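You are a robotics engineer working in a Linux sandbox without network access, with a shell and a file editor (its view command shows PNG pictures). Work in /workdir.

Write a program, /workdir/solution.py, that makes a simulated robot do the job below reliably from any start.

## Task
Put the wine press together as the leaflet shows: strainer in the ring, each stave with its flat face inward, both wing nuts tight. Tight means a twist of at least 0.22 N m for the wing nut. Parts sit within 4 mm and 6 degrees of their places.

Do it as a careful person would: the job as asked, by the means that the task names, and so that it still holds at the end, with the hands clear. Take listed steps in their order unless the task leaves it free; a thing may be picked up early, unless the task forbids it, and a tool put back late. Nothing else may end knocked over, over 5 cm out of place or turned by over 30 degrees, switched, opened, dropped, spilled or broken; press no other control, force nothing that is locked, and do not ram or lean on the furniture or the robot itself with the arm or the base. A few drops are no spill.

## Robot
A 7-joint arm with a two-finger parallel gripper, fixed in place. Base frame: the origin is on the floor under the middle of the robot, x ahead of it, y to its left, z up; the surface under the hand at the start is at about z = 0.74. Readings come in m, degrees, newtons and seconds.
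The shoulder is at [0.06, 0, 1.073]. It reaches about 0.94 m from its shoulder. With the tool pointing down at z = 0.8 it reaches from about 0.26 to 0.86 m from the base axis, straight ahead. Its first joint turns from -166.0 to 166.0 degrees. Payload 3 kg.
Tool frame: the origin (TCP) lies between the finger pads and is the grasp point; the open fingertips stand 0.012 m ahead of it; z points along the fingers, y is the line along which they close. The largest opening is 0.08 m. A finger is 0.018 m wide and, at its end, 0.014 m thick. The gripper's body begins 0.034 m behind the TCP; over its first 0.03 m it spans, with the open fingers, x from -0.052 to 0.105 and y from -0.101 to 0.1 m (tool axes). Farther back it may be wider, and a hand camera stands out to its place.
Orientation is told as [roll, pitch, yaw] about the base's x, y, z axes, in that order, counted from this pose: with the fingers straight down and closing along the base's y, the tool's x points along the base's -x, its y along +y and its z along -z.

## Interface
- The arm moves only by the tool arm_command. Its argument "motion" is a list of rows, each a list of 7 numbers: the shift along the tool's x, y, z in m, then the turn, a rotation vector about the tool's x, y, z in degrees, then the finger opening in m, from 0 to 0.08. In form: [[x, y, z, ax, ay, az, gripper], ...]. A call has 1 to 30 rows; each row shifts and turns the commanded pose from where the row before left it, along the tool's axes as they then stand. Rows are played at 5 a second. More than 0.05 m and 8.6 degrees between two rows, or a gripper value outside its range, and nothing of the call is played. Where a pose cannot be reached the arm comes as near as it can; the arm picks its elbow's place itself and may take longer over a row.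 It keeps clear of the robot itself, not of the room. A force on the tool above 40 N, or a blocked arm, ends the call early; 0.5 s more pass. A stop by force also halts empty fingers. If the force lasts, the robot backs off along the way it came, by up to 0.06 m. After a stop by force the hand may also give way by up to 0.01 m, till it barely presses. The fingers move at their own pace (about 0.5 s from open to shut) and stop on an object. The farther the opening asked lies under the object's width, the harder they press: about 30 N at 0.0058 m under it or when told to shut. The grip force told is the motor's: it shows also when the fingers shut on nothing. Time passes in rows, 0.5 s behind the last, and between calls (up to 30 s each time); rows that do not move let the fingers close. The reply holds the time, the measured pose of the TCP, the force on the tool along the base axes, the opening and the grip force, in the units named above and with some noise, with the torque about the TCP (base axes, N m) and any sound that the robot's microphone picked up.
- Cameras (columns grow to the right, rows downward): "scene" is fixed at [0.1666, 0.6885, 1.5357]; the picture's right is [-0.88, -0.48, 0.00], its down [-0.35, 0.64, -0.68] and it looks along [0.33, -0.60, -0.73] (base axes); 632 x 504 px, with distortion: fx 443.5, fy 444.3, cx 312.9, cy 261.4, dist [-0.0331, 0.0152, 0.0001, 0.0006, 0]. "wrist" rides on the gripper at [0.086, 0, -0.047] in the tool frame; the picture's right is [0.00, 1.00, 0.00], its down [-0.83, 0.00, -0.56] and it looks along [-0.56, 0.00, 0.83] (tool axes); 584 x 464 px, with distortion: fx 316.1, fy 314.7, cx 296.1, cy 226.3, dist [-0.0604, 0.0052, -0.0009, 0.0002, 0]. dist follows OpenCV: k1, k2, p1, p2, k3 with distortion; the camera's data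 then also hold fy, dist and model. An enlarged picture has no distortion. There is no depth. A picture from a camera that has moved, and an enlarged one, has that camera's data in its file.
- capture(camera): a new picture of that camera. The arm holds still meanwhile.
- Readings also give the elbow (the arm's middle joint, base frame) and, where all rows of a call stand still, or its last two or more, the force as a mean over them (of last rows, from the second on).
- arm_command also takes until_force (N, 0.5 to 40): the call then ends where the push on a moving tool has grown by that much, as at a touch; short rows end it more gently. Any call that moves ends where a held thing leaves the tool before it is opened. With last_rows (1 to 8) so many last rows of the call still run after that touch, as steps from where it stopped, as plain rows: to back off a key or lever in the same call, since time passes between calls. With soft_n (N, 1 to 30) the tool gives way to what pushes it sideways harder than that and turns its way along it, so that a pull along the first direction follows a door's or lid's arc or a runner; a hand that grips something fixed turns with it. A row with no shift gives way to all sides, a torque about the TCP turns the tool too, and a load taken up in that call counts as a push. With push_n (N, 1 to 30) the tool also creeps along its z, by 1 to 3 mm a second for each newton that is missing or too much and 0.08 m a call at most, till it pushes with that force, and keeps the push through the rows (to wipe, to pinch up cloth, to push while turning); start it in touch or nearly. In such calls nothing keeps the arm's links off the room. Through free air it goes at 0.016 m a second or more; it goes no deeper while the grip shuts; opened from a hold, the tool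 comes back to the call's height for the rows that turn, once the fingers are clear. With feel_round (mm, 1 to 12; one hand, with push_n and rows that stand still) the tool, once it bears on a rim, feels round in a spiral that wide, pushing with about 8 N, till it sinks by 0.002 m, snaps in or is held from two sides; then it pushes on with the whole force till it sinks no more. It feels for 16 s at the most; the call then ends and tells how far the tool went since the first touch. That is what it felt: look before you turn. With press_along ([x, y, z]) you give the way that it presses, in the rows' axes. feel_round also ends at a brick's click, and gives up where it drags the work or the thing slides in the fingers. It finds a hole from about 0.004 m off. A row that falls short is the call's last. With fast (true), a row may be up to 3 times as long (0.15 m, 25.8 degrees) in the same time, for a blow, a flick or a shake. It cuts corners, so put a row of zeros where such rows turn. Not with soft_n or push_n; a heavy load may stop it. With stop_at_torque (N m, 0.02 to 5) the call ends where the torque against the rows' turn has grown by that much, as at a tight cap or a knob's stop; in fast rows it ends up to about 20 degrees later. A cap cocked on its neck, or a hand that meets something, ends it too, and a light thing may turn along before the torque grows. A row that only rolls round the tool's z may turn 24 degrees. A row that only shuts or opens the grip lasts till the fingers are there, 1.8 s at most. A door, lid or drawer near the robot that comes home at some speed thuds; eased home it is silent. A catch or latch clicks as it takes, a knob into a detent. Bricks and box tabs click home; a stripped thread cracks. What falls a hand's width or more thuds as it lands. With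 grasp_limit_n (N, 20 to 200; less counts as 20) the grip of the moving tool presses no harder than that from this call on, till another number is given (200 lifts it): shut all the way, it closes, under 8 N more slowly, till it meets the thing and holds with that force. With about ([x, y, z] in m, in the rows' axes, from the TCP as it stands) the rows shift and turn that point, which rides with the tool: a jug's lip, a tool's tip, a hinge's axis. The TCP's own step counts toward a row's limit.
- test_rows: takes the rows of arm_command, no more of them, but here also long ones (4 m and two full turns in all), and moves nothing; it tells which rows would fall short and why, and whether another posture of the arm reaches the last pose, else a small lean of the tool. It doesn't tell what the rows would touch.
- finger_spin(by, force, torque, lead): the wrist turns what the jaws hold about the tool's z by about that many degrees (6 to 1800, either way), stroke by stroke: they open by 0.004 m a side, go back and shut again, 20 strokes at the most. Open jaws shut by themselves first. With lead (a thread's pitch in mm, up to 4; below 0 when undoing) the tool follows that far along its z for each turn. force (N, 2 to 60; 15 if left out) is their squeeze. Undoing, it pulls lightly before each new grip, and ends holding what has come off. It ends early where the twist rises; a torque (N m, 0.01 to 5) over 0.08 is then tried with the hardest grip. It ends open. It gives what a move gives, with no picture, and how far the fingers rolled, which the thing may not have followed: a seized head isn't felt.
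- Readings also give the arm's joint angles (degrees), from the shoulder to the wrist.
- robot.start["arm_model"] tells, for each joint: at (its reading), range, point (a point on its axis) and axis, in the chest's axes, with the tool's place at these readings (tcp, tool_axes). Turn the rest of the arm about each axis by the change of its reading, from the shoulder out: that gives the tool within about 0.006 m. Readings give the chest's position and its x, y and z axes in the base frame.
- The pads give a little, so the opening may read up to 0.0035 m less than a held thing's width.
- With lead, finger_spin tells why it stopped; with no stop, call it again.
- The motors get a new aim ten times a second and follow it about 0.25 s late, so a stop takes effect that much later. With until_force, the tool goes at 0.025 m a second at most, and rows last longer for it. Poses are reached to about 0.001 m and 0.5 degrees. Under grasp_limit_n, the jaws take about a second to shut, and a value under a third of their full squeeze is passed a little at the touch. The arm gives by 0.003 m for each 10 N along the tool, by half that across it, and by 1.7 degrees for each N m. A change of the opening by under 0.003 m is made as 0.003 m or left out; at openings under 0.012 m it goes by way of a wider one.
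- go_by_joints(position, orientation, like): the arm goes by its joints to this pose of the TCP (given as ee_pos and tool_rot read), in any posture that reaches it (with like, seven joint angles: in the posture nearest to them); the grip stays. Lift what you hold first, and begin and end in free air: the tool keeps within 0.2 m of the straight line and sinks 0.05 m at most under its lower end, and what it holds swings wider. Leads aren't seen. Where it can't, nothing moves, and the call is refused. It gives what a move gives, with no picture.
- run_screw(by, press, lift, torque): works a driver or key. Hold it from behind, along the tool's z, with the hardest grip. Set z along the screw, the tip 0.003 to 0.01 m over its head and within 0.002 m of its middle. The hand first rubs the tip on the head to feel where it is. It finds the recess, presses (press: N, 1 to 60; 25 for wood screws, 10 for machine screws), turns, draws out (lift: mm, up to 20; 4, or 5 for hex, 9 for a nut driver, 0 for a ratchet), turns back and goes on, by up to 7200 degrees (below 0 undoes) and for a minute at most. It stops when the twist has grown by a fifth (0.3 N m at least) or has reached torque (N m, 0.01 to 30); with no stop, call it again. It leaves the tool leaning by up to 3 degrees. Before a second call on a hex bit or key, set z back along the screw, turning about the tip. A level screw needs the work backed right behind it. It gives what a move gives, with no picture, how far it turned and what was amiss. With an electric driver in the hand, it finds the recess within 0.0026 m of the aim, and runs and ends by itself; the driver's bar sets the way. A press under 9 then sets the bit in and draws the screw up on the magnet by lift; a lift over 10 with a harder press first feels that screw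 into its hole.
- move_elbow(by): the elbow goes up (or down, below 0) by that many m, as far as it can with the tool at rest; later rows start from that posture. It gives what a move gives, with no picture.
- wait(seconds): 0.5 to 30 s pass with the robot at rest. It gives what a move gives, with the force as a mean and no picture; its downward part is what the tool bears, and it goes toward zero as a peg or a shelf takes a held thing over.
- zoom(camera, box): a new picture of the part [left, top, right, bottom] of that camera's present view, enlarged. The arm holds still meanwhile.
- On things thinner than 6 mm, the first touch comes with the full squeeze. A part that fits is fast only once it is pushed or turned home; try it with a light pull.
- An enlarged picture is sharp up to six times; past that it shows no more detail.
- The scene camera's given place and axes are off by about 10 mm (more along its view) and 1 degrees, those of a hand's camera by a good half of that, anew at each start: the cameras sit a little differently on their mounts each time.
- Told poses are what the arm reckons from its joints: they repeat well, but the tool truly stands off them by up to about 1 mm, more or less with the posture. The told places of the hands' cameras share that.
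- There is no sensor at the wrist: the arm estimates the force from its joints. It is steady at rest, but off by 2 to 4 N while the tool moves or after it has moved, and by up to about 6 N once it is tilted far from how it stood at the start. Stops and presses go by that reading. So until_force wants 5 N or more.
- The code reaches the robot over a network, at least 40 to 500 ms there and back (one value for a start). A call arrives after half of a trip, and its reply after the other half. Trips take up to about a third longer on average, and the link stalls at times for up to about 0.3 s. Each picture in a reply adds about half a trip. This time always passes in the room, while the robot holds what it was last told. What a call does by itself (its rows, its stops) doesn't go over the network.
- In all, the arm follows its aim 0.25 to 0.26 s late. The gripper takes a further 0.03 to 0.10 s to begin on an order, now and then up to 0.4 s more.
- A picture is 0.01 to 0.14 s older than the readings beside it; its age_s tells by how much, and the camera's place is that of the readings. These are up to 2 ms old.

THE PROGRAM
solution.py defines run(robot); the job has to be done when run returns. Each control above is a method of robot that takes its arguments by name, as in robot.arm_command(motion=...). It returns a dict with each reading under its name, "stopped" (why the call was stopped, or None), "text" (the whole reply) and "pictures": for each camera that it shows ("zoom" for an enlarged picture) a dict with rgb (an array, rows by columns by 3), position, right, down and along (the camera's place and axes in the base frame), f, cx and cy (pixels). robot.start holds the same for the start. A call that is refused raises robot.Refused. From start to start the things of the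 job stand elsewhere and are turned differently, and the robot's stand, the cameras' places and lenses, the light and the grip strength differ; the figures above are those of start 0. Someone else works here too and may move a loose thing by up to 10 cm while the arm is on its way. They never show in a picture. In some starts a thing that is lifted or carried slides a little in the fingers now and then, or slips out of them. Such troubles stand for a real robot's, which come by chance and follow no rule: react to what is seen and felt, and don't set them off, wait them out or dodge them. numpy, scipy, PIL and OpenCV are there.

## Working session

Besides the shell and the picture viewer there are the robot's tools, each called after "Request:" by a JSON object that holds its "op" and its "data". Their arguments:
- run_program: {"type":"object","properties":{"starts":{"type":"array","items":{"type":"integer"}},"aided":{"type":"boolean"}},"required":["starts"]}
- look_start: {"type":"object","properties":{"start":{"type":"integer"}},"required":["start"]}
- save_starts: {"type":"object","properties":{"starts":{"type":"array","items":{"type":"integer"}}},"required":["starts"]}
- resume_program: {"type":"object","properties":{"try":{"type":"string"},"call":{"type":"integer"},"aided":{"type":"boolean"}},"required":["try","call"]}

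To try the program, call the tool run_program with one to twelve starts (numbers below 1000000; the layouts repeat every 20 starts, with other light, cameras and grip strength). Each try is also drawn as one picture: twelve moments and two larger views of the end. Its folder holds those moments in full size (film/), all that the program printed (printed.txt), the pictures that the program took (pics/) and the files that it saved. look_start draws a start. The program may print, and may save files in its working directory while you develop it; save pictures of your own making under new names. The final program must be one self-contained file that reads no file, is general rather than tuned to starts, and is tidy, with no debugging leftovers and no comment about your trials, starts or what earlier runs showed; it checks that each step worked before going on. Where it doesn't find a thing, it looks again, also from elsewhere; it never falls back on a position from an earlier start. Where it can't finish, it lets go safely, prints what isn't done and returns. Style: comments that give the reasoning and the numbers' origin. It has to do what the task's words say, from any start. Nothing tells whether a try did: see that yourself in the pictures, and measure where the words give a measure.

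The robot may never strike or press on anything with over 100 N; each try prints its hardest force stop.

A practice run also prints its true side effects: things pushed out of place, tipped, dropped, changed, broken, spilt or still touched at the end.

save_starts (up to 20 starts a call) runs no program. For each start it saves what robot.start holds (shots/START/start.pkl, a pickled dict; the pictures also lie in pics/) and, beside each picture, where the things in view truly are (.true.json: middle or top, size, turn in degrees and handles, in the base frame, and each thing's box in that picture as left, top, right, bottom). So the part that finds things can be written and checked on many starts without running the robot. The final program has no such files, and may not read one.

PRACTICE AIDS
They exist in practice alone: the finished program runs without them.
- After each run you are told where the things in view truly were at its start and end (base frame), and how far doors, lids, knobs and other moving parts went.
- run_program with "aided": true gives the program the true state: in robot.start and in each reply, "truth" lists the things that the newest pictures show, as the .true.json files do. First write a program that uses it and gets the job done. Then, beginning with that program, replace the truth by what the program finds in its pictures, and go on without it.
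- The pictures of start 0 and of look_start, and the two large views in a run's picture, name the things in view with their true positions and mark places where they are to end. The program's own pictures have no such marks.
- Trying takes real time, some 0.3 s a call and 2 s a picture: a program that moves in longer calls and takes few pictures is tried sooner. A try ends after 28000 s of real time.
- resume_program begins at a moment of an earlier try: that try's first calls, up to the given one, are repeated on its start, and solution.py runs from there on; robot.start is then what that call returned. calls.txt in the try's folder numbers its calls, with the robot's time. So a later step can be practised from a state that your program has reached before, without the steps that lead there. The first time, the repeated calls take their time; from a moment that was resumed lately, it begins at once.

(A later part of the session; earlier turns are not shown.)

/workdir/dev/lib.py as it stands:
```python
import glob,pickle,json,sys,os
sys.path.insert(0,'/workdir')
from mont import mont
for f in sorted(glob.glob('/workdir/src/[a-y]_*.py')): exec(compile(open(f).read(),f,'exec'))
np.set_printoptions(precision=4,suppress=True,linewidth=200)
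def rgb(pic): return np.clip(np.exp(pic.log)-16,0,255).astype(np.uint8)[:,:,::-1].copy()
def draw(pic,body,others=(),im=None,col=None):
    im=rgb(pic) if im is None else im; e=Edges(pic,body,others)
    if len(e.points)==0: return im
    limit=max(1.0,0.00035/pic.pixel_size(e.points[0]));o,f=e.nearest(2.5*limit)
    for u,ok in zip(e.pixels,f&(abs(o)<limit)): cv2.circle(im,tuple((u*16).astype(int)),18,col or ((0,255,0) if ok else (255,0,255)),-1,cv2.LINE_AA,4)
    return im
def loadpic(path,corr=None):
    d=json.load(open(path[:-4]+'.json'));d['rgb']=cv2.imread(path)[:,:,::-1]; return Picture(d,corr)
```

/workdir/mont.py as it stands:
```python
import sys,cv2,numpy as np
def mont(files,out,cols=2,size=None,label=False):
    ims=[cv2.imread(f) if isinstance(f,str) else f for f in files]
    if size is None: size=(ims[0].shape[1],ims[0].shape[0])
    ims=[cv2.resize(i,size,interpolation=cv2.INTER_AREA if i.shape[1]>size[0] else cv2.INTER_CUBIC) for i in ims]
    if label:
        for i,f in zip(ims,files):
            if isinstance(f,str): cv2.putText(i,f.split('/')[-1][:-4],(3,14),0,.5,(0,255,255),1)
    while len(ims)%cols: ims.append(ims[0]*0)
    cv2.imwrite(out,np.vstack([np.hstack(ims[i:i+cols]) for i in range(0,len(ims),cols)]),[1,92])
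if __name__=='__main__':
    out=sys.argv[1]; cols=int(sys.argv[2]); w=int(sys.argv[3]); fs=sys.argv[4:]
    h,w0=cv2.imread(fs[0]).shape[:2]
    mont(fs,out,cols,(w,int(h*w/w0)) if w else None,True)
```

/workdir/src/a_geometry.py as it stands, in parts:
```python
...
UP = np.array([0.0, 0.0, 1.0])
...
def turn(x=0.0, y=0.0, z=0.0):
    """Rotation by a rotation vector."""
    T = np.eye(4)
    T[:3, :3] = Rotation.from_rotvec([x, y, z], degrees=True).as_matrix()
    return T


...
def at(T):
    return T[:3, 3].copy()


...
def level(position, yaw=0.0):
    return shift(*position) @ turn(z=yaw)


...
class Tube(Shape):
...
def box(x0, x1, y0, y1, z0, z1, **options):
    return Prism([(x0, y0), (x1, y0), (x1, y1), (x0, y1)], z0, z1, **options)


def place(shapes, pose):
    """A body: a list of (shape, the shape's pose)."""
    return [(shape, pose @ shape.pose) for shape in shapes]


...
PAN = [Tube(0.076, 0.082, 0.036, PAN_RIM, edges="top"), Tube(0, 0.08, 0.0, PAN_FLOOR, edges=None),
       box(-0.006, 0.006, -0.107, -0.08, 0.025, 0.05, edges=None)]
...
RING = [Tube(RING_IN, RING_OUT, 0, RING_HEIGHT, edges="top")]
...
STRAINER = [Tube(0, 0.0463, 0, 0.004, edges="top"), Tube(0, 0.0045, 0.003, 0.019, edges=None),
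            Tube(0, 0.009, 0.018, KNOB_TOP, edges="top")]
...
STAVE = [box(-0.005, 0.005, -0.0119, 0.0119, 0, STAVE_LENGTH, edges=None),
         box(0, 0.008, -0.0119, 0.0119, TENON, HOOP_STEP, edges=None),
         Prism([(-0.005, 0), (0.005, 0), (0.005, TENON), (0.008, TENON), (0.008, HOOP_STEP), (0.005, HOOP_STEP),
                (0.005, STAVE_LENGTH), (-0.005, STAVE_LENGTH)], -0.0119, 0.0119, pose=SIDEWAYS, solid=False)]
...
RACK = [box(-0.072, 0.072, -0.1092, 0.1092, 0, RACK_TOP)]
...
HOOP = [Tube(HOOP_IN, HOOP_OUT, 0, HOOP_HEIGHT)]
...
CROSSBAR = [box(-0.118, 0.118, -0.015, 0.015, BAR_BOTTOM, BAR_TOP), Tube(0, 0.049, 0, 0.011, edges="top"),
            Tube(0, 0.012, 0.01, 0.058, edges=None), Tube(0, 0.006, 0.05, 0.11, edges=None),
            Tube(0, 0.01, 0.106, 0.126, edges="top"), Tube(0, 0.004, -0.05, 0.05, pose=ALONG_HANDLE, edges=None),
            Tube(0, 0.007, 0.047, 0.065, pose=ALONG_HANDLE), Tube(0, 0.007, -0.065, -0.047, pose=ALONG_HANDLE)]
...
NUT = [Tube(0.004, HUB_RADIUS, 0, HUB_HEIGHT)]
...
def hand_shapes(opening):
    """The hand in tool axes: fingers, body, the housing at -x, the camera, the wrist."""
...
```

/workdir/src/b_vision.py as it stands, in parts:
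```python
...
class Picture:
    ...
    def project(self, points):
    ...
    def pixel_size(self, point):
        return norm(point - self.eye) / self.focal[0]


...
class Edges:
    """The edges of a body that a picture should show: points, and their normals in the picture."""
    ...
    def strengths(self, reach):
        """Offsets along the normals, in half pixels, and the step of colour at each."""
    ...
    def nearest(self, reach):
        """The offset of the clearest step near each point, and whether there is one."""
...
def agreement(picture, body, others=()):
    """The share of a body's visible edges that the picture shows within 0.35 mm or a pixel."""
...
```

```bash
        self.let_go()
        gap, angle = self.inspect(part, seat)
        part.carrier = seat.carrier
        return gap, angle

    def mount_stave(self, seat):
        spare = [stave for stave in self.staves if stave.carrier is not self.ring]
        stave = self.held or max(spare, key=lambda stave: norm(stave.centre() - SHOULDER))
        return self.mount(stave, STAVE_GRIPS, seat)
EOF
cat > dev/dbg.py <<'EOF'


# ---- development only
import pickle, time, traceback
np.set_printoptions(precision=4,suppress=True,linewidth=200)
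SHOTS=[]; LOG=open('log.txt','w'); CUR={}
def log(*t):
    a=CUR.get('arm'); print(f"{a.reply['time']:6.1f}" if a else '',*t,file=LOG,flush=True)
def rgb(pic): return np.clip(np.exp(pic.log)-16,0,255).astype(np.uint8)[:,:,::-1].copy()
def draw(pic,body,others=(),im=None,col=None):
    im=rgb(pic) if im is None else im
    if not body: return im
    e=Edges(pic,body,others)
    if len(e.points)==0: return im
    limit=max(1.0,0.00035/pic.pixel_size(e.points[0]));o,f=e.nearest(2.5*limit)
    for u,ok in zip(e.pixels,f&(abs(o)<limit)): cv2.circle(im,tuple((u*16).astype(int)),18,col or ((0,255,0) if ok else (255,0,255)),-1,cv2.LINE_AA,4)
    return im
def snap(name,pic,body=(),others=()):
    n=f'{len(SHOTS):03d}_{name.replace(" ","")}'; cv2.imwrite(n+'.jpg',draw(pic,body,others),[1,85]);SHOTS.append(name); return n
def state(a):
    l=a.reply; return f"p {at(a.pose)} pol {polar(a.pose)[3:].round(0)} F {l['contact_force']} T {l['ft_torque']} w {l['gripper_width']} {(l['stopped'] or '')[:50]}"
def say(a,*t): log(*t,'|',state(a))
def P(T): return f'[{at(T).round(4)} yaw {yaw_of(T):.1f} lean {lean_of(T):.1f}]'
def D(A,B):
    d=as_step(inv(A)@B); return f'{((at(B)-at(A))*1e3).round(1)}{d[3:].round(1)}'
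def wrapm(cls,name,after):
    f=getattr(cls,name)
    def g(self,*a,**k):
        t=time.time()
        try: r=f(self,*a,**k)
        except Trouble as e: log('!!',name,e); raise
        after(self,r,time.time()-t,*a,**k); return r
    setattr(cls,name,g)
_init=Arm.__init__
def _i(self,robot): _init(self,robot); CUR['arm']=self
Arm.__init__=_i
_pic=Arm.picture
def _p(self,points=None):
    p=_pic(self,points); CUR['n']=CUR.get('n',0)+1; p.n=CUR['n']; return p
Arm.picture=_p
FITS=[]
def _fit(self,r,dt,part,pose,spread,picture,frame=None):
    others=bodies(self.known(*self.family(part)))+(moved(bodies(self.family(part)[1:]),r[1]@inv(part.pose)) if part.pose is not None else [])
    n=snap(part.name,picture,place(part.shapes,r[1]),others) if not CUR.get('quiet') or r[0]<.6 else ''
    FITS.append((picture.n,part.name,r[1],r[0],self.arm.correction,self.arm.pose,self.arm.width,part is self.held,[(o.name,o.pose) for o in self.known(part)]))
    log('  fit',n,'pic',picture.n,'HELD' if part is self.held else '',round(r[0],2),D(pose,r[1]),P(r[1]))
wrapm(Bench,'fitted',_fit)
wrapm(Bench,'choose',lambda s,r,dt,*a,**k: log('  choose',f'{dt:.1f}s cost {r[0]:.0f} open {r[1]:.3f}',[polar(p)[[1,3,4,5]].round(2).tolist() for p in r[2][1::2] or r[2]]))
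wrapm(Arm,'feel',lambda s,r,dt,pose,*a,**k: say(s,'  feel',r,'left',((at(pose)-at(s.pose))*1e3).round(1)))
wrapm(Arm,'grip',lambda s,r,dt,o: say(s,'  grip',o))
for _n in ('find','take','bring','set_in','let_go','calibrate','survey','count_staves','press','inspect','review'):
    for _c in (Bench,Handler,Job):
        if _n in _c.__dict__: wrapm(_c,_n,lambda s,r,dt,*a,_n=_n,**k: log(_n,getattr(a[0],'name','') if a else '',f'{dt:.0f}s',r if _n in('inspect','review') else ''))
def dump(): pickle.dump(FITS,open('fits.pkl','wb'))
EOF
cat > dev/e5.py <<'EOF'
def run(robot):
    j=Job(Arm(robot)); t=time.time()
    try:
        j.survey()
        for p in j.loose: log(p.name,None if p.pose is None else P(p.pose))
        j.calibrate(); log('corr',j.arm.correction,j.arm.bias,at(j.arm.mount),j.table)
        j.find(j.pan); j.count_staves()
        print('ring',j.mount(j.ring,RING_GRIPS,j.seats[j.ring]))
        print('strainer',j.mount(j.strainer,STRAINER_GRIPS,j.seats[j.strainer]))
        for s in j.slots: print('stave',j.mount_stave(s))
        print('hoop',j.mount(j.hoop,HOOP_GRIPS,j.seats[j.hoop]))
        print('bar',j.mount(j.crossbar,CROSSBAR_GRIPS,j.seats[j.crossbar]))
    except Exception: traceback.print_exc()
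    dump(); print(time.time()-t)
EOF
./mk.sh dev/dbg.py dev/e5.py; python3 -c "import time;t=time.time();import solution as s;print(time.time()-t)"; rm -f log.txt; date
```

```text
0.5437560081481934
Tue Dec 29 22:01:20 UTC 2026
```

Request:
{"op": "run_program", "data": {"starts": [0]}}

```text
start 0: the program ran to its end; ended at 180 s after 121 calls; force stops 0; side effects: none; picture: runs/017_start0/film.png
truly, at the start (base frame, m): press pan middle [0.504, -0.05, 0.838], turned 21.0 degrees; stave ring middle [0.352, 0.17, 0.75], turned -94.0 degrees; round strainer middle [0.288, -0.254, 0.756], turned 176.0 degrees; oak stave middle [0.46, -0.297, 0.798], turned -162.0 degrees; oak stave middle [0.477, -0.35, 0.798], turned -162.0 degrees; oak stave middle [0.495, -0.403, 0.798], turned -162.0 degrees; oak stave middle [0.512, -0.457, 0.798], turned -162.0 degrees; oak stave middle [0.509, -0.281, 0.798], turned -162.0 degrees; oak stave middle [0.527, -0.334, 0.798], turned -162.0 degrees; oak stave middle [0.544, -0.387, 0.798], turned -162.0 degrees; oak stave middle [0.561, -0.44, 0.798], turned -162.0 degrees; oak stave middle [0.559, -0.265, 0.798], turned -162.0 degrees; oak stave middle [0.576, -0.318, 0.798], turned -162.0 degrees; oak stave middle [0.593, -0.371, 0.798], turned -162.0 degrees; oak stave middle [0.611, -0.424, 0.798], turned -162.0 degrees; basket hoop middle [0.388, 0.365, 0.749], turned -66.0 degrees
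truly, at the end (base frame, m): press pan middle [0.504, -0.05, 0.838], turned 21.0 degrees; stave ring middle [0.5, -0.039, 0.795], turned -129.0 degrees; round strainer middle [0.5, -0.038, 0.801], turned -133.0 degrees; oak stave middle [0.46, -0.297, 0.798], turned -162.0 degrees; oak stave middle [0.477, -0.35, 0.798], turned -162.0 degrees; oak stave middle [0.495, -0.403, 0.798], turned -162.0 degrees; oak stave middle [0.512, -0.457, 0.798], turned -162.0 degrees; oak stave middle [0.509, -0.281, 0.798], turned -162.0 degrees; oak stave middle [0.527, -0.334, 0.798], turned -162.0 degrees; oak stave middle [0.544, -0.387, 0.798], turned -162.0 degrees; oak stave middle [0.561, -0.44, 0.798], turned -162.0 degrees; oak stave middle [0.559, -0.265, 0.798], turned -162.0 degrees; oak stave middle [0.576, -0.318, 0.798], turned -162.0 degrees; oak stave middle [0.593, -0.371, 0.798], turned -162.0 degrees; oak stave middle [0.645, -0.481, 0.748], turned -11.0 degrees; basket hoop middle [0.388, 0.365, 0.749], turned -66.0 degrees
ring (array([0.0001, 0.0001, 0.0008]), np.float64(0.12604973533277244))
strainer (array([ 0.0004,  0.0005, -0.0008]), np.float64(0.15464899757649886))
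Traceback (most recent call last):
  File "solution.py", line 1437, in run
    for s in j.slots: print('stave',j.mount_stave(s))
                                    ~~~~~~~~~~~~~^^^
  File "solution.py", line 1373, in mount_stave
    return self.mount(stave, STAVE_GRIPS, seat)
           ~~~~~~~~~~^^^^^^^^^^^^^^^^^^^^^^^^^^
  File "solution.py", line 1364, in mount
    self.set_in(seat)
    ~~~~~~~~~~~^^^^^^
  File "solution.py", line 1403, in g
    try: r=f(self,*a,**k)
           ~^^^^^^^^^^^^^
  File "solution.py", line 1293, in set_in
    pose, drop = self.bring(seat)
                 ~~~~~~~~~~^^^^^^
  File "solution.py", line 1403, in g
    try: r=f(self,*a,**k)
           ~^^^^^^^^^^^^^
  File "solution.py", line 1277, in bring
    self.travel(above)
    ~~~~~~~~~~~^^^^^^^
  File "solution.py", line 894, in travel
    self.arm.follow(way)
    ~~~~~~~~~~~~~~~^^^^^
  File "solution.py", line 710, in follow
    raise Trouble(f"the arm did not get to its aim ({self.reply['stopped'] or 'out of reach'})")
<run_path>.Trouble: the arm did not get to its aim (stopped in row 7: the held thing left the tool; the commanded pose is now the measured one)
133.41649341583252
```

```bash
cd /workdir && cut -c1-210 runs/017_start0/log.txt | grep -v 'fit .*stave pic 1[0-9] ' | tail -130; tail -12 runs/017_start0/calls.txt
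```

```text
   0.0   choose 0.4s cost 0 open 0.080 [[0.54, 56.28, -28.28, 18.88]]
   4.4   choose 0.2s cost 0 open 0.080 [[0.54, 56.28, -28.28, 18.88]]
   8.9   choose 0.3s cost 0 open 0.080 [[0.54, 56.28, -28.28, 18.88]]
  16.5 survey  23s 
  16.5 pan [[ 0.502  -0.0385  0.74  ] yaw 21.9 lean 0.0]
  16.5 rack [[ 0.5377 -0.3629  0.74  ] yaw 16.4 lean 0.0]
  16.5 crossbar [[0.574  0.2945 0.74  ] yaw 101.2 lean 0.0]
  16.5 hoop [[0.391  0.3665 0.74  ] yaw 0.0 lean 0.0]
  16.5 ring [[0.355  0.1715 0.74  ] yaw 0.0 lean 0.0]
  16.5 strainer [[ 0.2944 -0.2537  0.74  ] yaw 0.0 lean 0.0]
  16.5 wing nut [[ 0.7291 -0.2378  0.7496] yaw 61.2 lean 90.0]
  16.5 wing nut [[ 0.3111 -0.1042  0.7496] yaw 16.5 lean 90.0]
  16.5   choose 4.4s cost 0 open 0.080 [[0.37, 54.33, -27.62, 19.83]]
  37.2   fit 000_ring pic 4  1.0 [-0.2  0.7 -4.1][ 0.5  0.  -4.6] [[0.3549 0.1692 0.7359] yaw -4.6 lean 0.5]
  37.2   fit 001_ring pic 4  0.68 [-0.2  0.7 -3.9][ 0.2 -0.  -5.1] [[0.3549 0.1692 0.7361] yaw 4.9 lean 0.2]
  37.2   fit 002_ring pic 4  1.0 [-0.2  0.8 -4.1][ 0.5 -0.2  5.4] [[0.3549 0.1692 0.7359] yaw 25.4 lean 0.5]
  37.2 find ring 8s 
  37.2   choose 0.3s cost 0 open 0.080 [[0.34, -100.69, -4.91, 0.93]]
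  46.5   fit 003_ring pic 5  1.0 [-2.6 -1.  -0.1][-0.8 -0.6  0.1] [[0.3523 0.1682 0.7358] yaw -4.5 lean 0.6]
  46.5   choose 0.3s cost 0 open 0.080 [[0.43, 0.17, -0.13, 45.0]]
  52.7   fit 004_ring pic 6  1.0 [-3.1 -1.4  0.6][-0.1 -0.5 -0. ] [[0.3518 0.1678 0.7365] yaw -4.6 lean 0.6]
  52.7   choose 0.2s cost 8 open 0.080 [[0.27, 25.43, -2.15, 4.52]]
  57.2   fit 005_ring pic 7  1.0 [ 0.1  1.  -0.1][ 0.2 -0.3  0. ] [[0.355  0.1702 0.7358] yaw -4.5 lean 0.7]
  57.2   choose 0.2s cost 0 open 0.080 [[0.36, 110.19, 0.0, 0.0]]
  62.2   fit 006_ring pic 8  1.0 [-1.2  4.2  0.3][-0.1  0.5  0. ] [[0.3537 0.1734 0.7362] yaw -4.5 lean 0.7]
  62.2   choose 0.3s cost 0 open 0.080 [[0.44, 179.83, 0.0, 0.0]]
  67.3   fit 007_ring pic 9  1.0 [-4.3  2.9 -0.1][-1.   0.4  0.1] [[0.3506 0.1721 0.7358] yaw -4.5 lean 0.6]
  67.3 calibrate  25s 
  67.3 corr [ 0.0027  0.0052 -0.0045  0.6332 -0.0891 -0.1773] [0.001  0.0011 0.0008] [ 0.0857  0.     -0.0473] 0.7405607587574241
  67.3   choose 0.4s cost 0 open 0.080 [[0.43, 114.92, -30.84, -14.32]]
  73.6   fit 008_pan pic 10  0.72 [ 3.   0.3 -0.6][ 0.  0. -1.] [[ 0.5007 -0.0378  0.74  ] yaw 20.9 lean 0.0]
  73.6 find pan 3s 
  73.6   choose 0.3s cost 0 open 0.080 [[0.58, 116.26, -30.49, -15.04]]
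  78.2   fit 009_rack pic 11  0.52 [-0.2  1.3 -0.3][0.  0.  1.6] [[ 0.5374 -0.3587  0.7402] yaw 18.1 lean 0.0]
  78.2 find rack 3s 
  78.2   choose 0.3s cost 0 open 0.080 [[0.58, -36.17, 5.9, 8.07]]
  85.9 count_staves  8s 
  85.9   choose 1.0s cost 2 open 0.035 [[0.36, -28.29, -0.0, -0.0], [0.44, 3.32, 0.0, -0.0]]
  93.4   fit 034_crossbar pic 13  0.89 [-1.5  0.5 -0.7][ 0.   0.  -1.5] [[0.5725 0.295  0.7399] yaw 99.7 lean 0.0]
  93.4 review  1s True
  93.4   fit 035_ring pic 14  1.0 [-0.5 -0.1 -0.4][ 0.  0. -0.] [[0.3523 0.1708 0.7402] yaw -4.4 lean 0.0]
  97.7   feel False left [ 0.5 -0.3  0.3] | p [0.3413 0.2278 0.7919] pol [-28.  -0.   0.] F [0.1, 2.2, 0.1] T [-0.28, -0.03, -0.2] w 0.0346 
  99.8   feel False left [ 0.1  0.3 -0. ] | p [0.3417 0.2272 0.7622] pol [-28.  -0.  -0.] F [0.8, 1.3, 1.2] T [-0.17, 0.07, -0.16] w 0.0346 
 102.1   grip 0.0 | p [0.3416 0.2272 0.7624] pol [-28.  -0.  -0.] F [0.2, 1.2, 1.4] T [-0.03, 0.04, -0.16] w 0.0211 
 103.6 take ring 12s 
 103.6   choose 0.5s cost 2 open 0.027 [[0.46, -25.73, -0.0, -0.0]]
 108.8   fit 036_ring pic 15 HELD 0.99 [-0.1  0.5  0.2][ 0.1  0.1 -0.3] [[ 0.5003 -0.0376  0.9514] yaw -39.6 lean 0.1]
 108.8   fit 037_pan pic 16  0.7 [-0.3 -0.1 -0.3][ 0.   0.  -0.2] [[ 0.5004 -0.0379  0.7397] yaw 20.7 lean 0.0]
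 108.8 review  1s True
 108.8   fit 038_pan pic 17  0.68 [-0.3 -0.1 -0.2][ 0.   0.  -0.1] [[ 0.5004 -0.0379  0.7397] yaw 20.8 lean 0.0]
 108.8 bring  8s 
 115.0   feel False left [ 0.1  0.1 -0.1] | p [0.5237 0.0143 0.8118] pol [-25.  -0.  -0.] F [1.2, 1.8, -0.5] T [-0.05, 0.15, -0.03] w 0.0211 
 115.0 set_in  12s 
 117.3   grip 0.028 | p [0.5236 0.0141 0.8119] pol [-25.  -0.  -0.] F [0.5, 2.1, 2.0] T [-0.16, 0.12, -0.08] w 0.0282 
 118.8 let_go  2s 
 121.1   fit 039_ring pic 18  1.0 [0.1 0.2 0.8][-0.   0.1  0.1] [[ 0.5006 -0.0378  0.7855] yaw -39.1 lean 0.1]
 121.1   fit 040_ring pic 18  0.99 [ 0.1  0.2 -5.2][-0.   0.1  0.1] [[ 0.5006 -0.0378  0.7855] yaw -39.1 lean 0.1]
 121.1 inspect ring 2s (array([0.0001, 0.0001, 0.0008]), np.float64(0.12604973533277244))
 121.1   choose 0.5s cost 0 open 0.035 [[0.35, -12.74, -0.0, -0.0], [0.44, 175.79, 0.02, 0.1]]
 127.0   fit 041_rack pic 19  0.87 [-1.4  0.7 -0.4][ 0.   0.  -0.2] [[ 0.5361 -0.3579  0.7398] yaw 17.9 lean 0.0]
 127.0 review  1s True
 127.0   fit 042_strainer pic 20  0.93 [-5.9  0.9 -0.6][0. 0. 0.] [[ 0.2885 -0.2527  0.74  ] yaw 0.0 lean 0.0]
 127.0   choose 0.4s cost 0 open 0.035 [[0.34, -12.11, -0.0, -0.0], [0.44, 175.79, 0.02, 0.1]]
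 130.4   fit 043_rack pic 21  0.92 [-1.5  0.8 -0.6][0.  0.  0.1] [[ 0.536  -0.3578  0.7396] yaw 18.1 lean 0.0]
 130.4 review  1s True
 130.4   fit 044_strainer pic 22  0.92 [-0.1  0.   0. ][0. 0. 0.] [[ 0.2883 -0.2527  0.74  ] yaw 0.0 lean 0.0]
 135.1   feel False left [-0.5  0.3 -0. ] | p [ 0.2889 -0.253   0.797 ] pol [-12.  -0.   0.] F [0.6, 1.3, 1.2] T [-0.06, 0.03, -0.1] w 0.0349 
 137.5   feel False left [-0.1 -0.3 -0.5] | p [ 0.2885 -0.2524  0.7675] pol [-12.   0.   0.] F [-0.5, 1.6, 0.3] T [-0.23, -0.03, -0.05] w 0.0349 
 139.8   grip 0.0 | p [ 0.2886 -0.2524  0.7676] pol [-12.   0.   0.] F [-0.5, 1.3, 1.6] T [-0.07, -0.08, -0.09] w 0.0173 
 141.3 take strainer 12s 
 141.3   choose 0.5s cost 0 open 0.023 [[0.44, -4.12, 0.03, 0.2]]
 147.6   fit 045_strainer pic 23 HELD 0.97 [0.3 0.2 0.2][-0.1 -0.1 -0. ] [[ 0.501  -0.0384  0.9519] yaw 50.7 lean 0.4]
 147.6   fit 046_pan pic 24  0.63 [ 0.2  0.1 -0.4][ 0.  0. -0.] [[ 0.5006 -0.0379  0.7393] yaw 20.8 lean 0.0]
 147.6 review  1s True
 147.6   fit 047_pan pic 25  0.67 [ 0.2  0.3 -0.3][0. 0. 0.] [[ 0.5006 -0.0376  0.7394] yaw 20.8 lean 0.0]
 147.6   fit 048_ring pic 25  1.0 [-0.  -0.2  0.1][-0. -0.  0.] [[ 0.5007 -0.0377  0.7852] yaw -39.1 lean 0.1]
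 147.6 bring  9s 
 155.5   feel False left [ 0.2 -0.5 -1.7] | p [ 0.5003 -0.0373  0.8123] pol [-4. -0.  0.] F [0.4, 1.3, 3.9] T [-0.36, 0.07, -0.1] w 0.0173 
 155.5 set_in  16s 
 158.2   grip 0.024 | p [ 0.5002 -0.0373  0.8123] pol [-4. -0.  0.] F [0.5, 2.1, 1.5] T [-0.26, 0.02, -0.09] w 0.0243 
 159.7 let_go  3s 
 162.0   fit 049_strainer pic 26  0.94 [ 0.4  0.5 -0.8][-0.1 -0.  -0. ] [[ 0.5011 -0.0373  0.7844] yaw 50.9 lean 0.1]
 162.0   fit 050_strainer pic 26  0.94 [ 0.4  0.5 -6.8][-0.1 -0.  -0. ] [[ 0.5011 -0.0373  0.7844] yaw 50.9 lean 0.0]
 162.0 inspect strainer 2s (array([ 0.0004,  0.0005, -0.0008]), np.float64(0.15464899757649886))
 162.0   choose 0.5s cost 0 open 0.018 [[0.7, -34.56, -0.0, -0.0], [0.49, 59.54, 0.02, 0.1]]
 168.1 review  1s True
 168.1   fit 051_stave pic 28  0.98 [-0.1 -0.6 -0.5][ 0.2 -0.  -0. ] [[ 0.6128 -0.423   0.7458] yaw -162.0 lean 0.2]
 171.9   feel False left [0.1 0.2 0.2] | p [ 0.6126 -0.4226  0.8795] pol [-34.  -0.  -0.] F [-0.1, 3.1, 2.3] T [-0.36, 0.0, -0.23] w 0.0182 
 174.0   feel False left [ 0.5 -0.2  0.5] | p [ 0.6122 -0.4224  0.8492] pol [-34.  -0.  -0.] F [1.2, 1.1, 1.8] T [-0.15, 0.15, -0.04] w 0.0182 
 176.3   grip 0.0 | p [ 0.6123 -0.4223  0.8492] pol [-34.  -0.  -0.] F [1.3, 1.1, 1.8] T [-0.15, 0.15, -0.03] w 0.0093 
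 177.6 take stave 11s 
 177.6   choose 0.2s cost 0 open 0.015 [[0.49, 59.66, -0.11, -0.06]]
 180.0 !! bring the arm did not get to its aim (stopped in row 7: the held thing left the tool; the commanded pose is now the measured one)
 180.0 !! set_in the arm did not get to its aim (stopped in row 7: the held thing left the tool; the commanded pose is now the measured one)
110 166.9 s arm_command
111 168.1 s arm_command
112 168.3 s capture
113 168.7 s zoom
114 170.5 s arm_command
115 171.9 s arm_command
116 174.0 s arm_command
117 175.1 s arm_command
118 176.3 s arm_command
119 177.6 s arm_command
120 177.8 s test_rows
121 180.0 s arm_command
```

```bash
cd /workdir/runs/017_start0 && ls film && cat printed.txt | head -5; python3 ../../mont.py ../../v/a.jpg 4 480 008_pan.jpg 009_rack.jpg 010_stave.jpg 011_stave.jpg 038_pan.jpg 041_rack.jpg 047_pan.jpg 051_stave.jpg; grep 'stave pic 12' log.txt | awk '{printf "%s ",$6}'
```

```text
00_0s.png
01_15s.png
02_44s.png
03_57s.png
04_68s.png
05_79s.png
06_98s.png
07_109s.png
08_126s.png
09_141s.png
10_167s.png
11_180s.png
ring (array([0.0001, 0.0001, 0.0008]), np.float64(0.12604973533277244))
strainer (array([ 0.0004,  0.0005, -0.0008]), np.float64(0.15464899757649886))
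Traceback (most recent call last):
  File "solution.py", line 1437, in run
    for s in j.slots: print('stave',j.mount_stave(s))
0.26 0.93 0.36 0.88 0.54 0.88 0.72 0.93 0.64 0.88 0.29 0.72 0.59 0.73 0.7 1.0 0.35 0.8 0.5 0.87 0.52 0.84 0.9 0.77 
```

View /workdir/runs/017_start0/film.png

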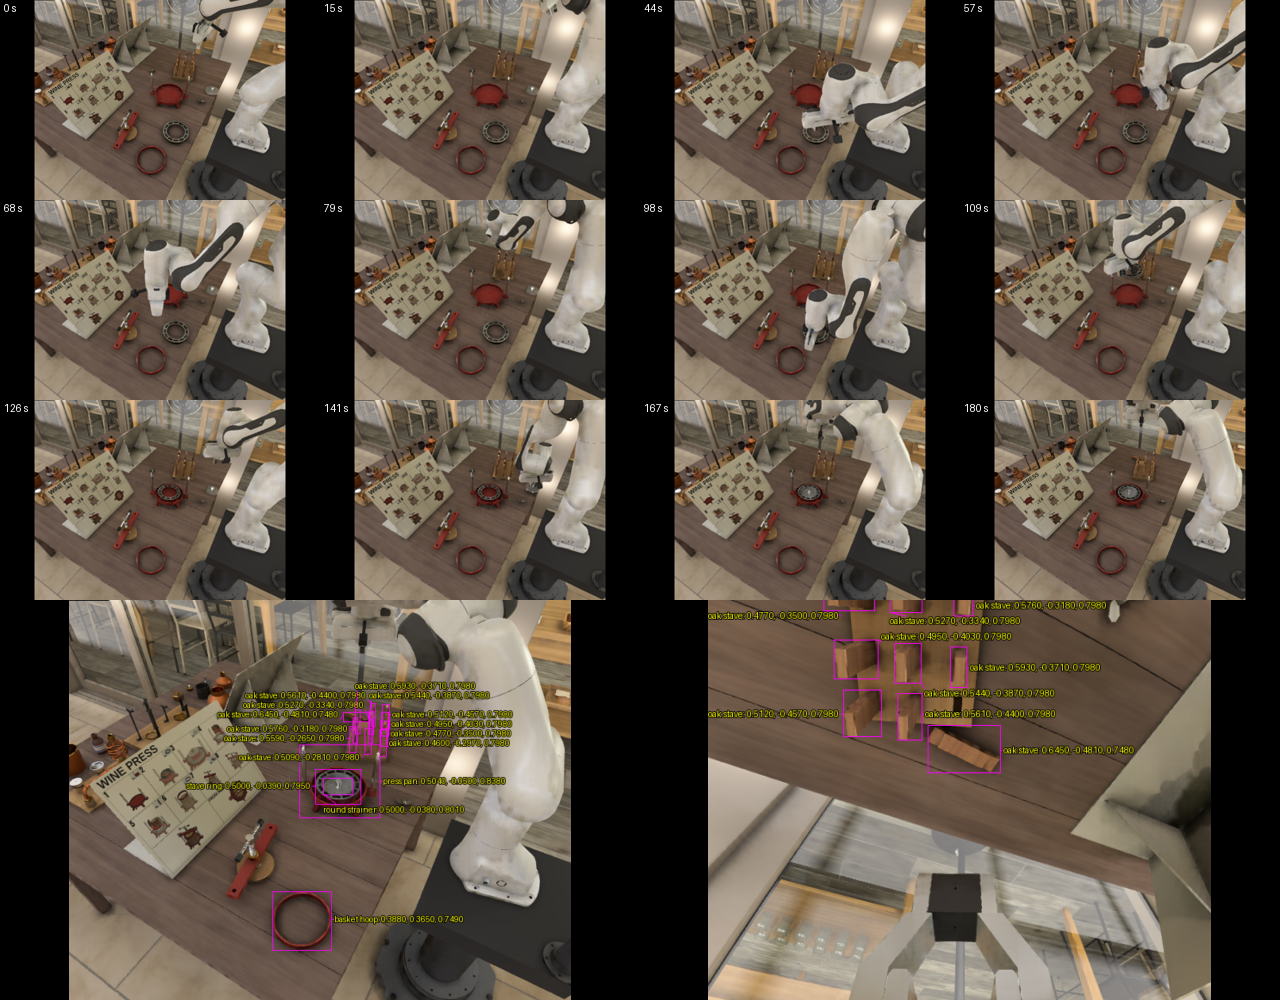

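View /workdir/v/a.jpg

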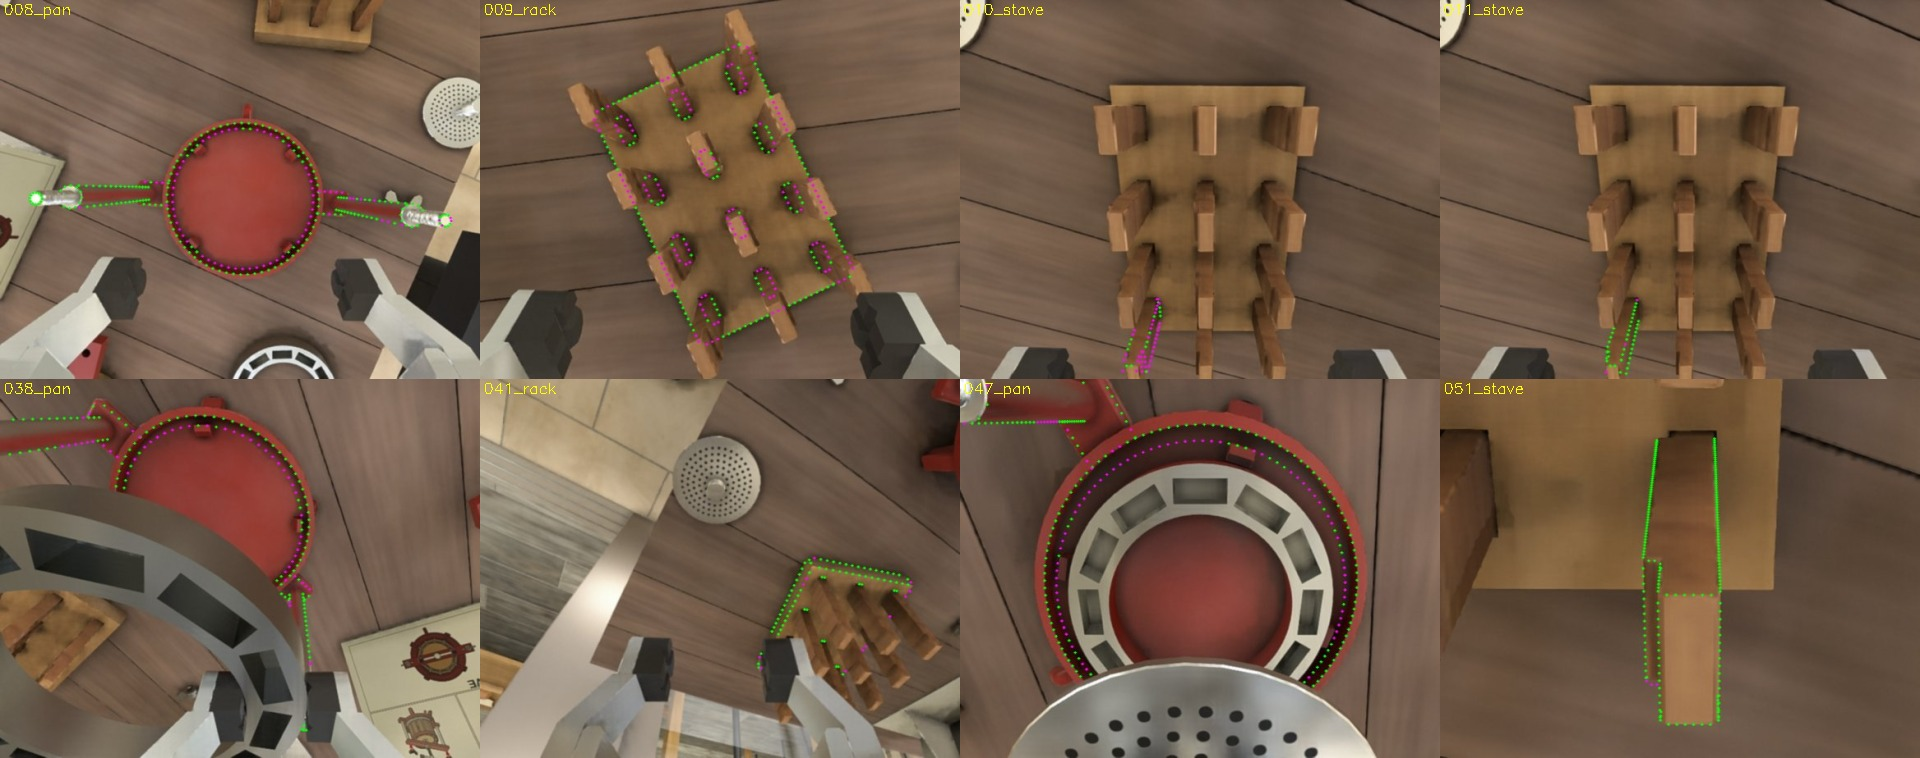

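```bash
cd /workdir/dev && cat >> lib.py <<'EOF'
SH={'pan':PAN,'ring':RING,'strainer':STRAINER,'rack':RACK,'hoop':HOOP,'crossbar':CROSSBAR,'wing nut':NUT,'stave':STAVE}
class Run:
    def __init__(s,name):
        s.dir=glob.glob(f'/workdir/runs/{name}*')[0]; s.fits=pickle.load(open(s.dir+'/fits.pkl','rb'))
        s.files=[f for f in sorted(glob.glob(s.dir+'/pics/*.png'),key=lambda f:int(f.split('/')[-1].split('_')[0])) if '/000_' not in f and 'scene' not in f]
    def get(s,n,name=None):
        f=[f for f in s.fits if f[0]==n and name in(None,f[1])][-1]
        pic=loadpic(s.files[n-1],f[4]); pic.screen=place(hand_shapes(f[6])[:4],f[5]); pic.tool=f[5]
        return pic,f[2],[i for nm,T in f[8] for i in place(SH[nm],T)]
EOF
cat > c2.py <<'EOF'
from lib import *
r=Run('017_start0')
pics=[r.get(n,'pan') for n in (10,17,25)]
ring=r.get(25,'ring')[1]; pan=level(at(ring)-UP*.045,20.8); print(at(pan))
def sc(shapes):
    o=[]
    for pic,T,oth in pics:
        e=Edges(pic,place(shapes,pan),[x for x in oth]+place(PAN[3:],pan)); 
        if len(e.points)<5: o.append(0); continue
        off,g=e.strengths(1); o.append(np.mean(np.minimum(g[:,len(off)//2],.2)))
    return np.round(o,3)
for z in (.056,.057,.058,.059,.06):
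    R=np.arange(.08,.089,.00025); S=np.array([sc([Tube(0,rr,0.03,z,edges='top',solid=False)]) for rr in R])
    print(z,[(R[:14][S[:14,k].argmax()].round(5),S[:14,k].max(),R[16:][S[16:,k].argmax()].round(5),S[16:,k].max()) for k in range(3)])
ims=[]
for pic,T,oth in pics:
    ims.append(cv2.resize(rgb(pic),None,fx=1.6,fy=1.6,interpolation=cv2.INTER_CUBIC))
cv2.imwrite('../v/a.jpg',np.hstack([ims[0],ims[2]]))
EOF
python3 c2.py | sed 's/np.float..//g'
```

```text
[ 0.5007 -0.0377  0.7402]
0.056 [((0.0815), (0.2), (0.08725), (0.2)), ((0.08225), (0.199), (0.0875), (0.198)), ((0.08225), (0.2), (0.08725), (0.198))]
0.057 [((0.08125), (0.2), (0.08675), (0.2)), ((0.082), (0.198), (0.08725), (0.197)), ((0.082), (0.2), (0.087), (0.199))]
0.058 [((0.081), (0.2), (0.0865), (0.2)), ((0.08175), (0.195), (0.087), (0.196)), ((0.082), (0.2), (0.087), (0.198))]
0.059 [((0.08075), (0.2), (0.08625), (0.2)), ((0.0815), (0.193), (0.087), (0.19)), ((0.08175), (0.198), (0.08675), (0.191))]
0.06 [((0.0805), (0.2), (0.086), (0.2)), ((0.08125), (0.191), (0.08675), (0.183)), ((0.08125), (0.184), (0.0865), (0.171))]
```

```bash
cd /workdir/dev && cat > c2.py <<'EOF'
from lib import *
r=Run('017_start0')
pics=[r.get(n,'pan') for n in (10,17,25)]
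ring=r.get(25,'ring')[1]; pan=level(at(ring)-UP*.045,20.8)
def sc(shapes):
    o=[]
    for pic,T,oth in pics:
        e=Edges(pic,place(shapes,pan),[x for x in oth]+place(PAN[3:],pan)); 
        off,f=e.nearest(3); c=pic.project(at(pan)+UP*.058); sg=np.sign(((e.pixels-c)*e.normals).sum(1)); o.append(np.median((off*sg)[f])*pic.pixel_size(at(pan))*1e3)
    return np.round(o,2)
for z in (.055,.056,.057,.058): print(z,sc([Tube(0,.082,.03,z,edges='top',solid=False)]),sc([Tube(0,.087,.03,z,edges='top',solid=False)]))
NEW=[Tube(.082,.087,.036,.057,edges='top')]+PAN[1:]+[box(.0688,.075,-.005,.005,.045,.055,pose=turn(z=a),edges='top') for a in(45,135,225,315)]
ims=[]
for pic,T,oth in pics:
    ims.append(cv2.resize(draw(pic,place(NEW,pan),oth),None,fx=1.6,fy=1.6,interpolation=cv2.INTER_CUBIC)); print(agreement(pic,place(NEW,pan),oth))
cv2.imwrite('../v/a.jpg',np.hstack([ims[0],ims[2]]))
EOF
python3 c2.py | sed 's/np.float..//g'
```

```text
0.055 [ 0.58 -0.09  0.66] [1.22 0.73 0.89]
0.056 [ 0.2  -0.2   0.39] [0.82 0.64 0.58]
0.057 [-0.16 -0.1   0.08] [0.45 0.54 0.26]
0.058 [-0.55 -0.19 -0.2 ] [ 0.06  0.15 -0.04]
0.8133333333333334
0.7578947368421053
0.861003861003861
```

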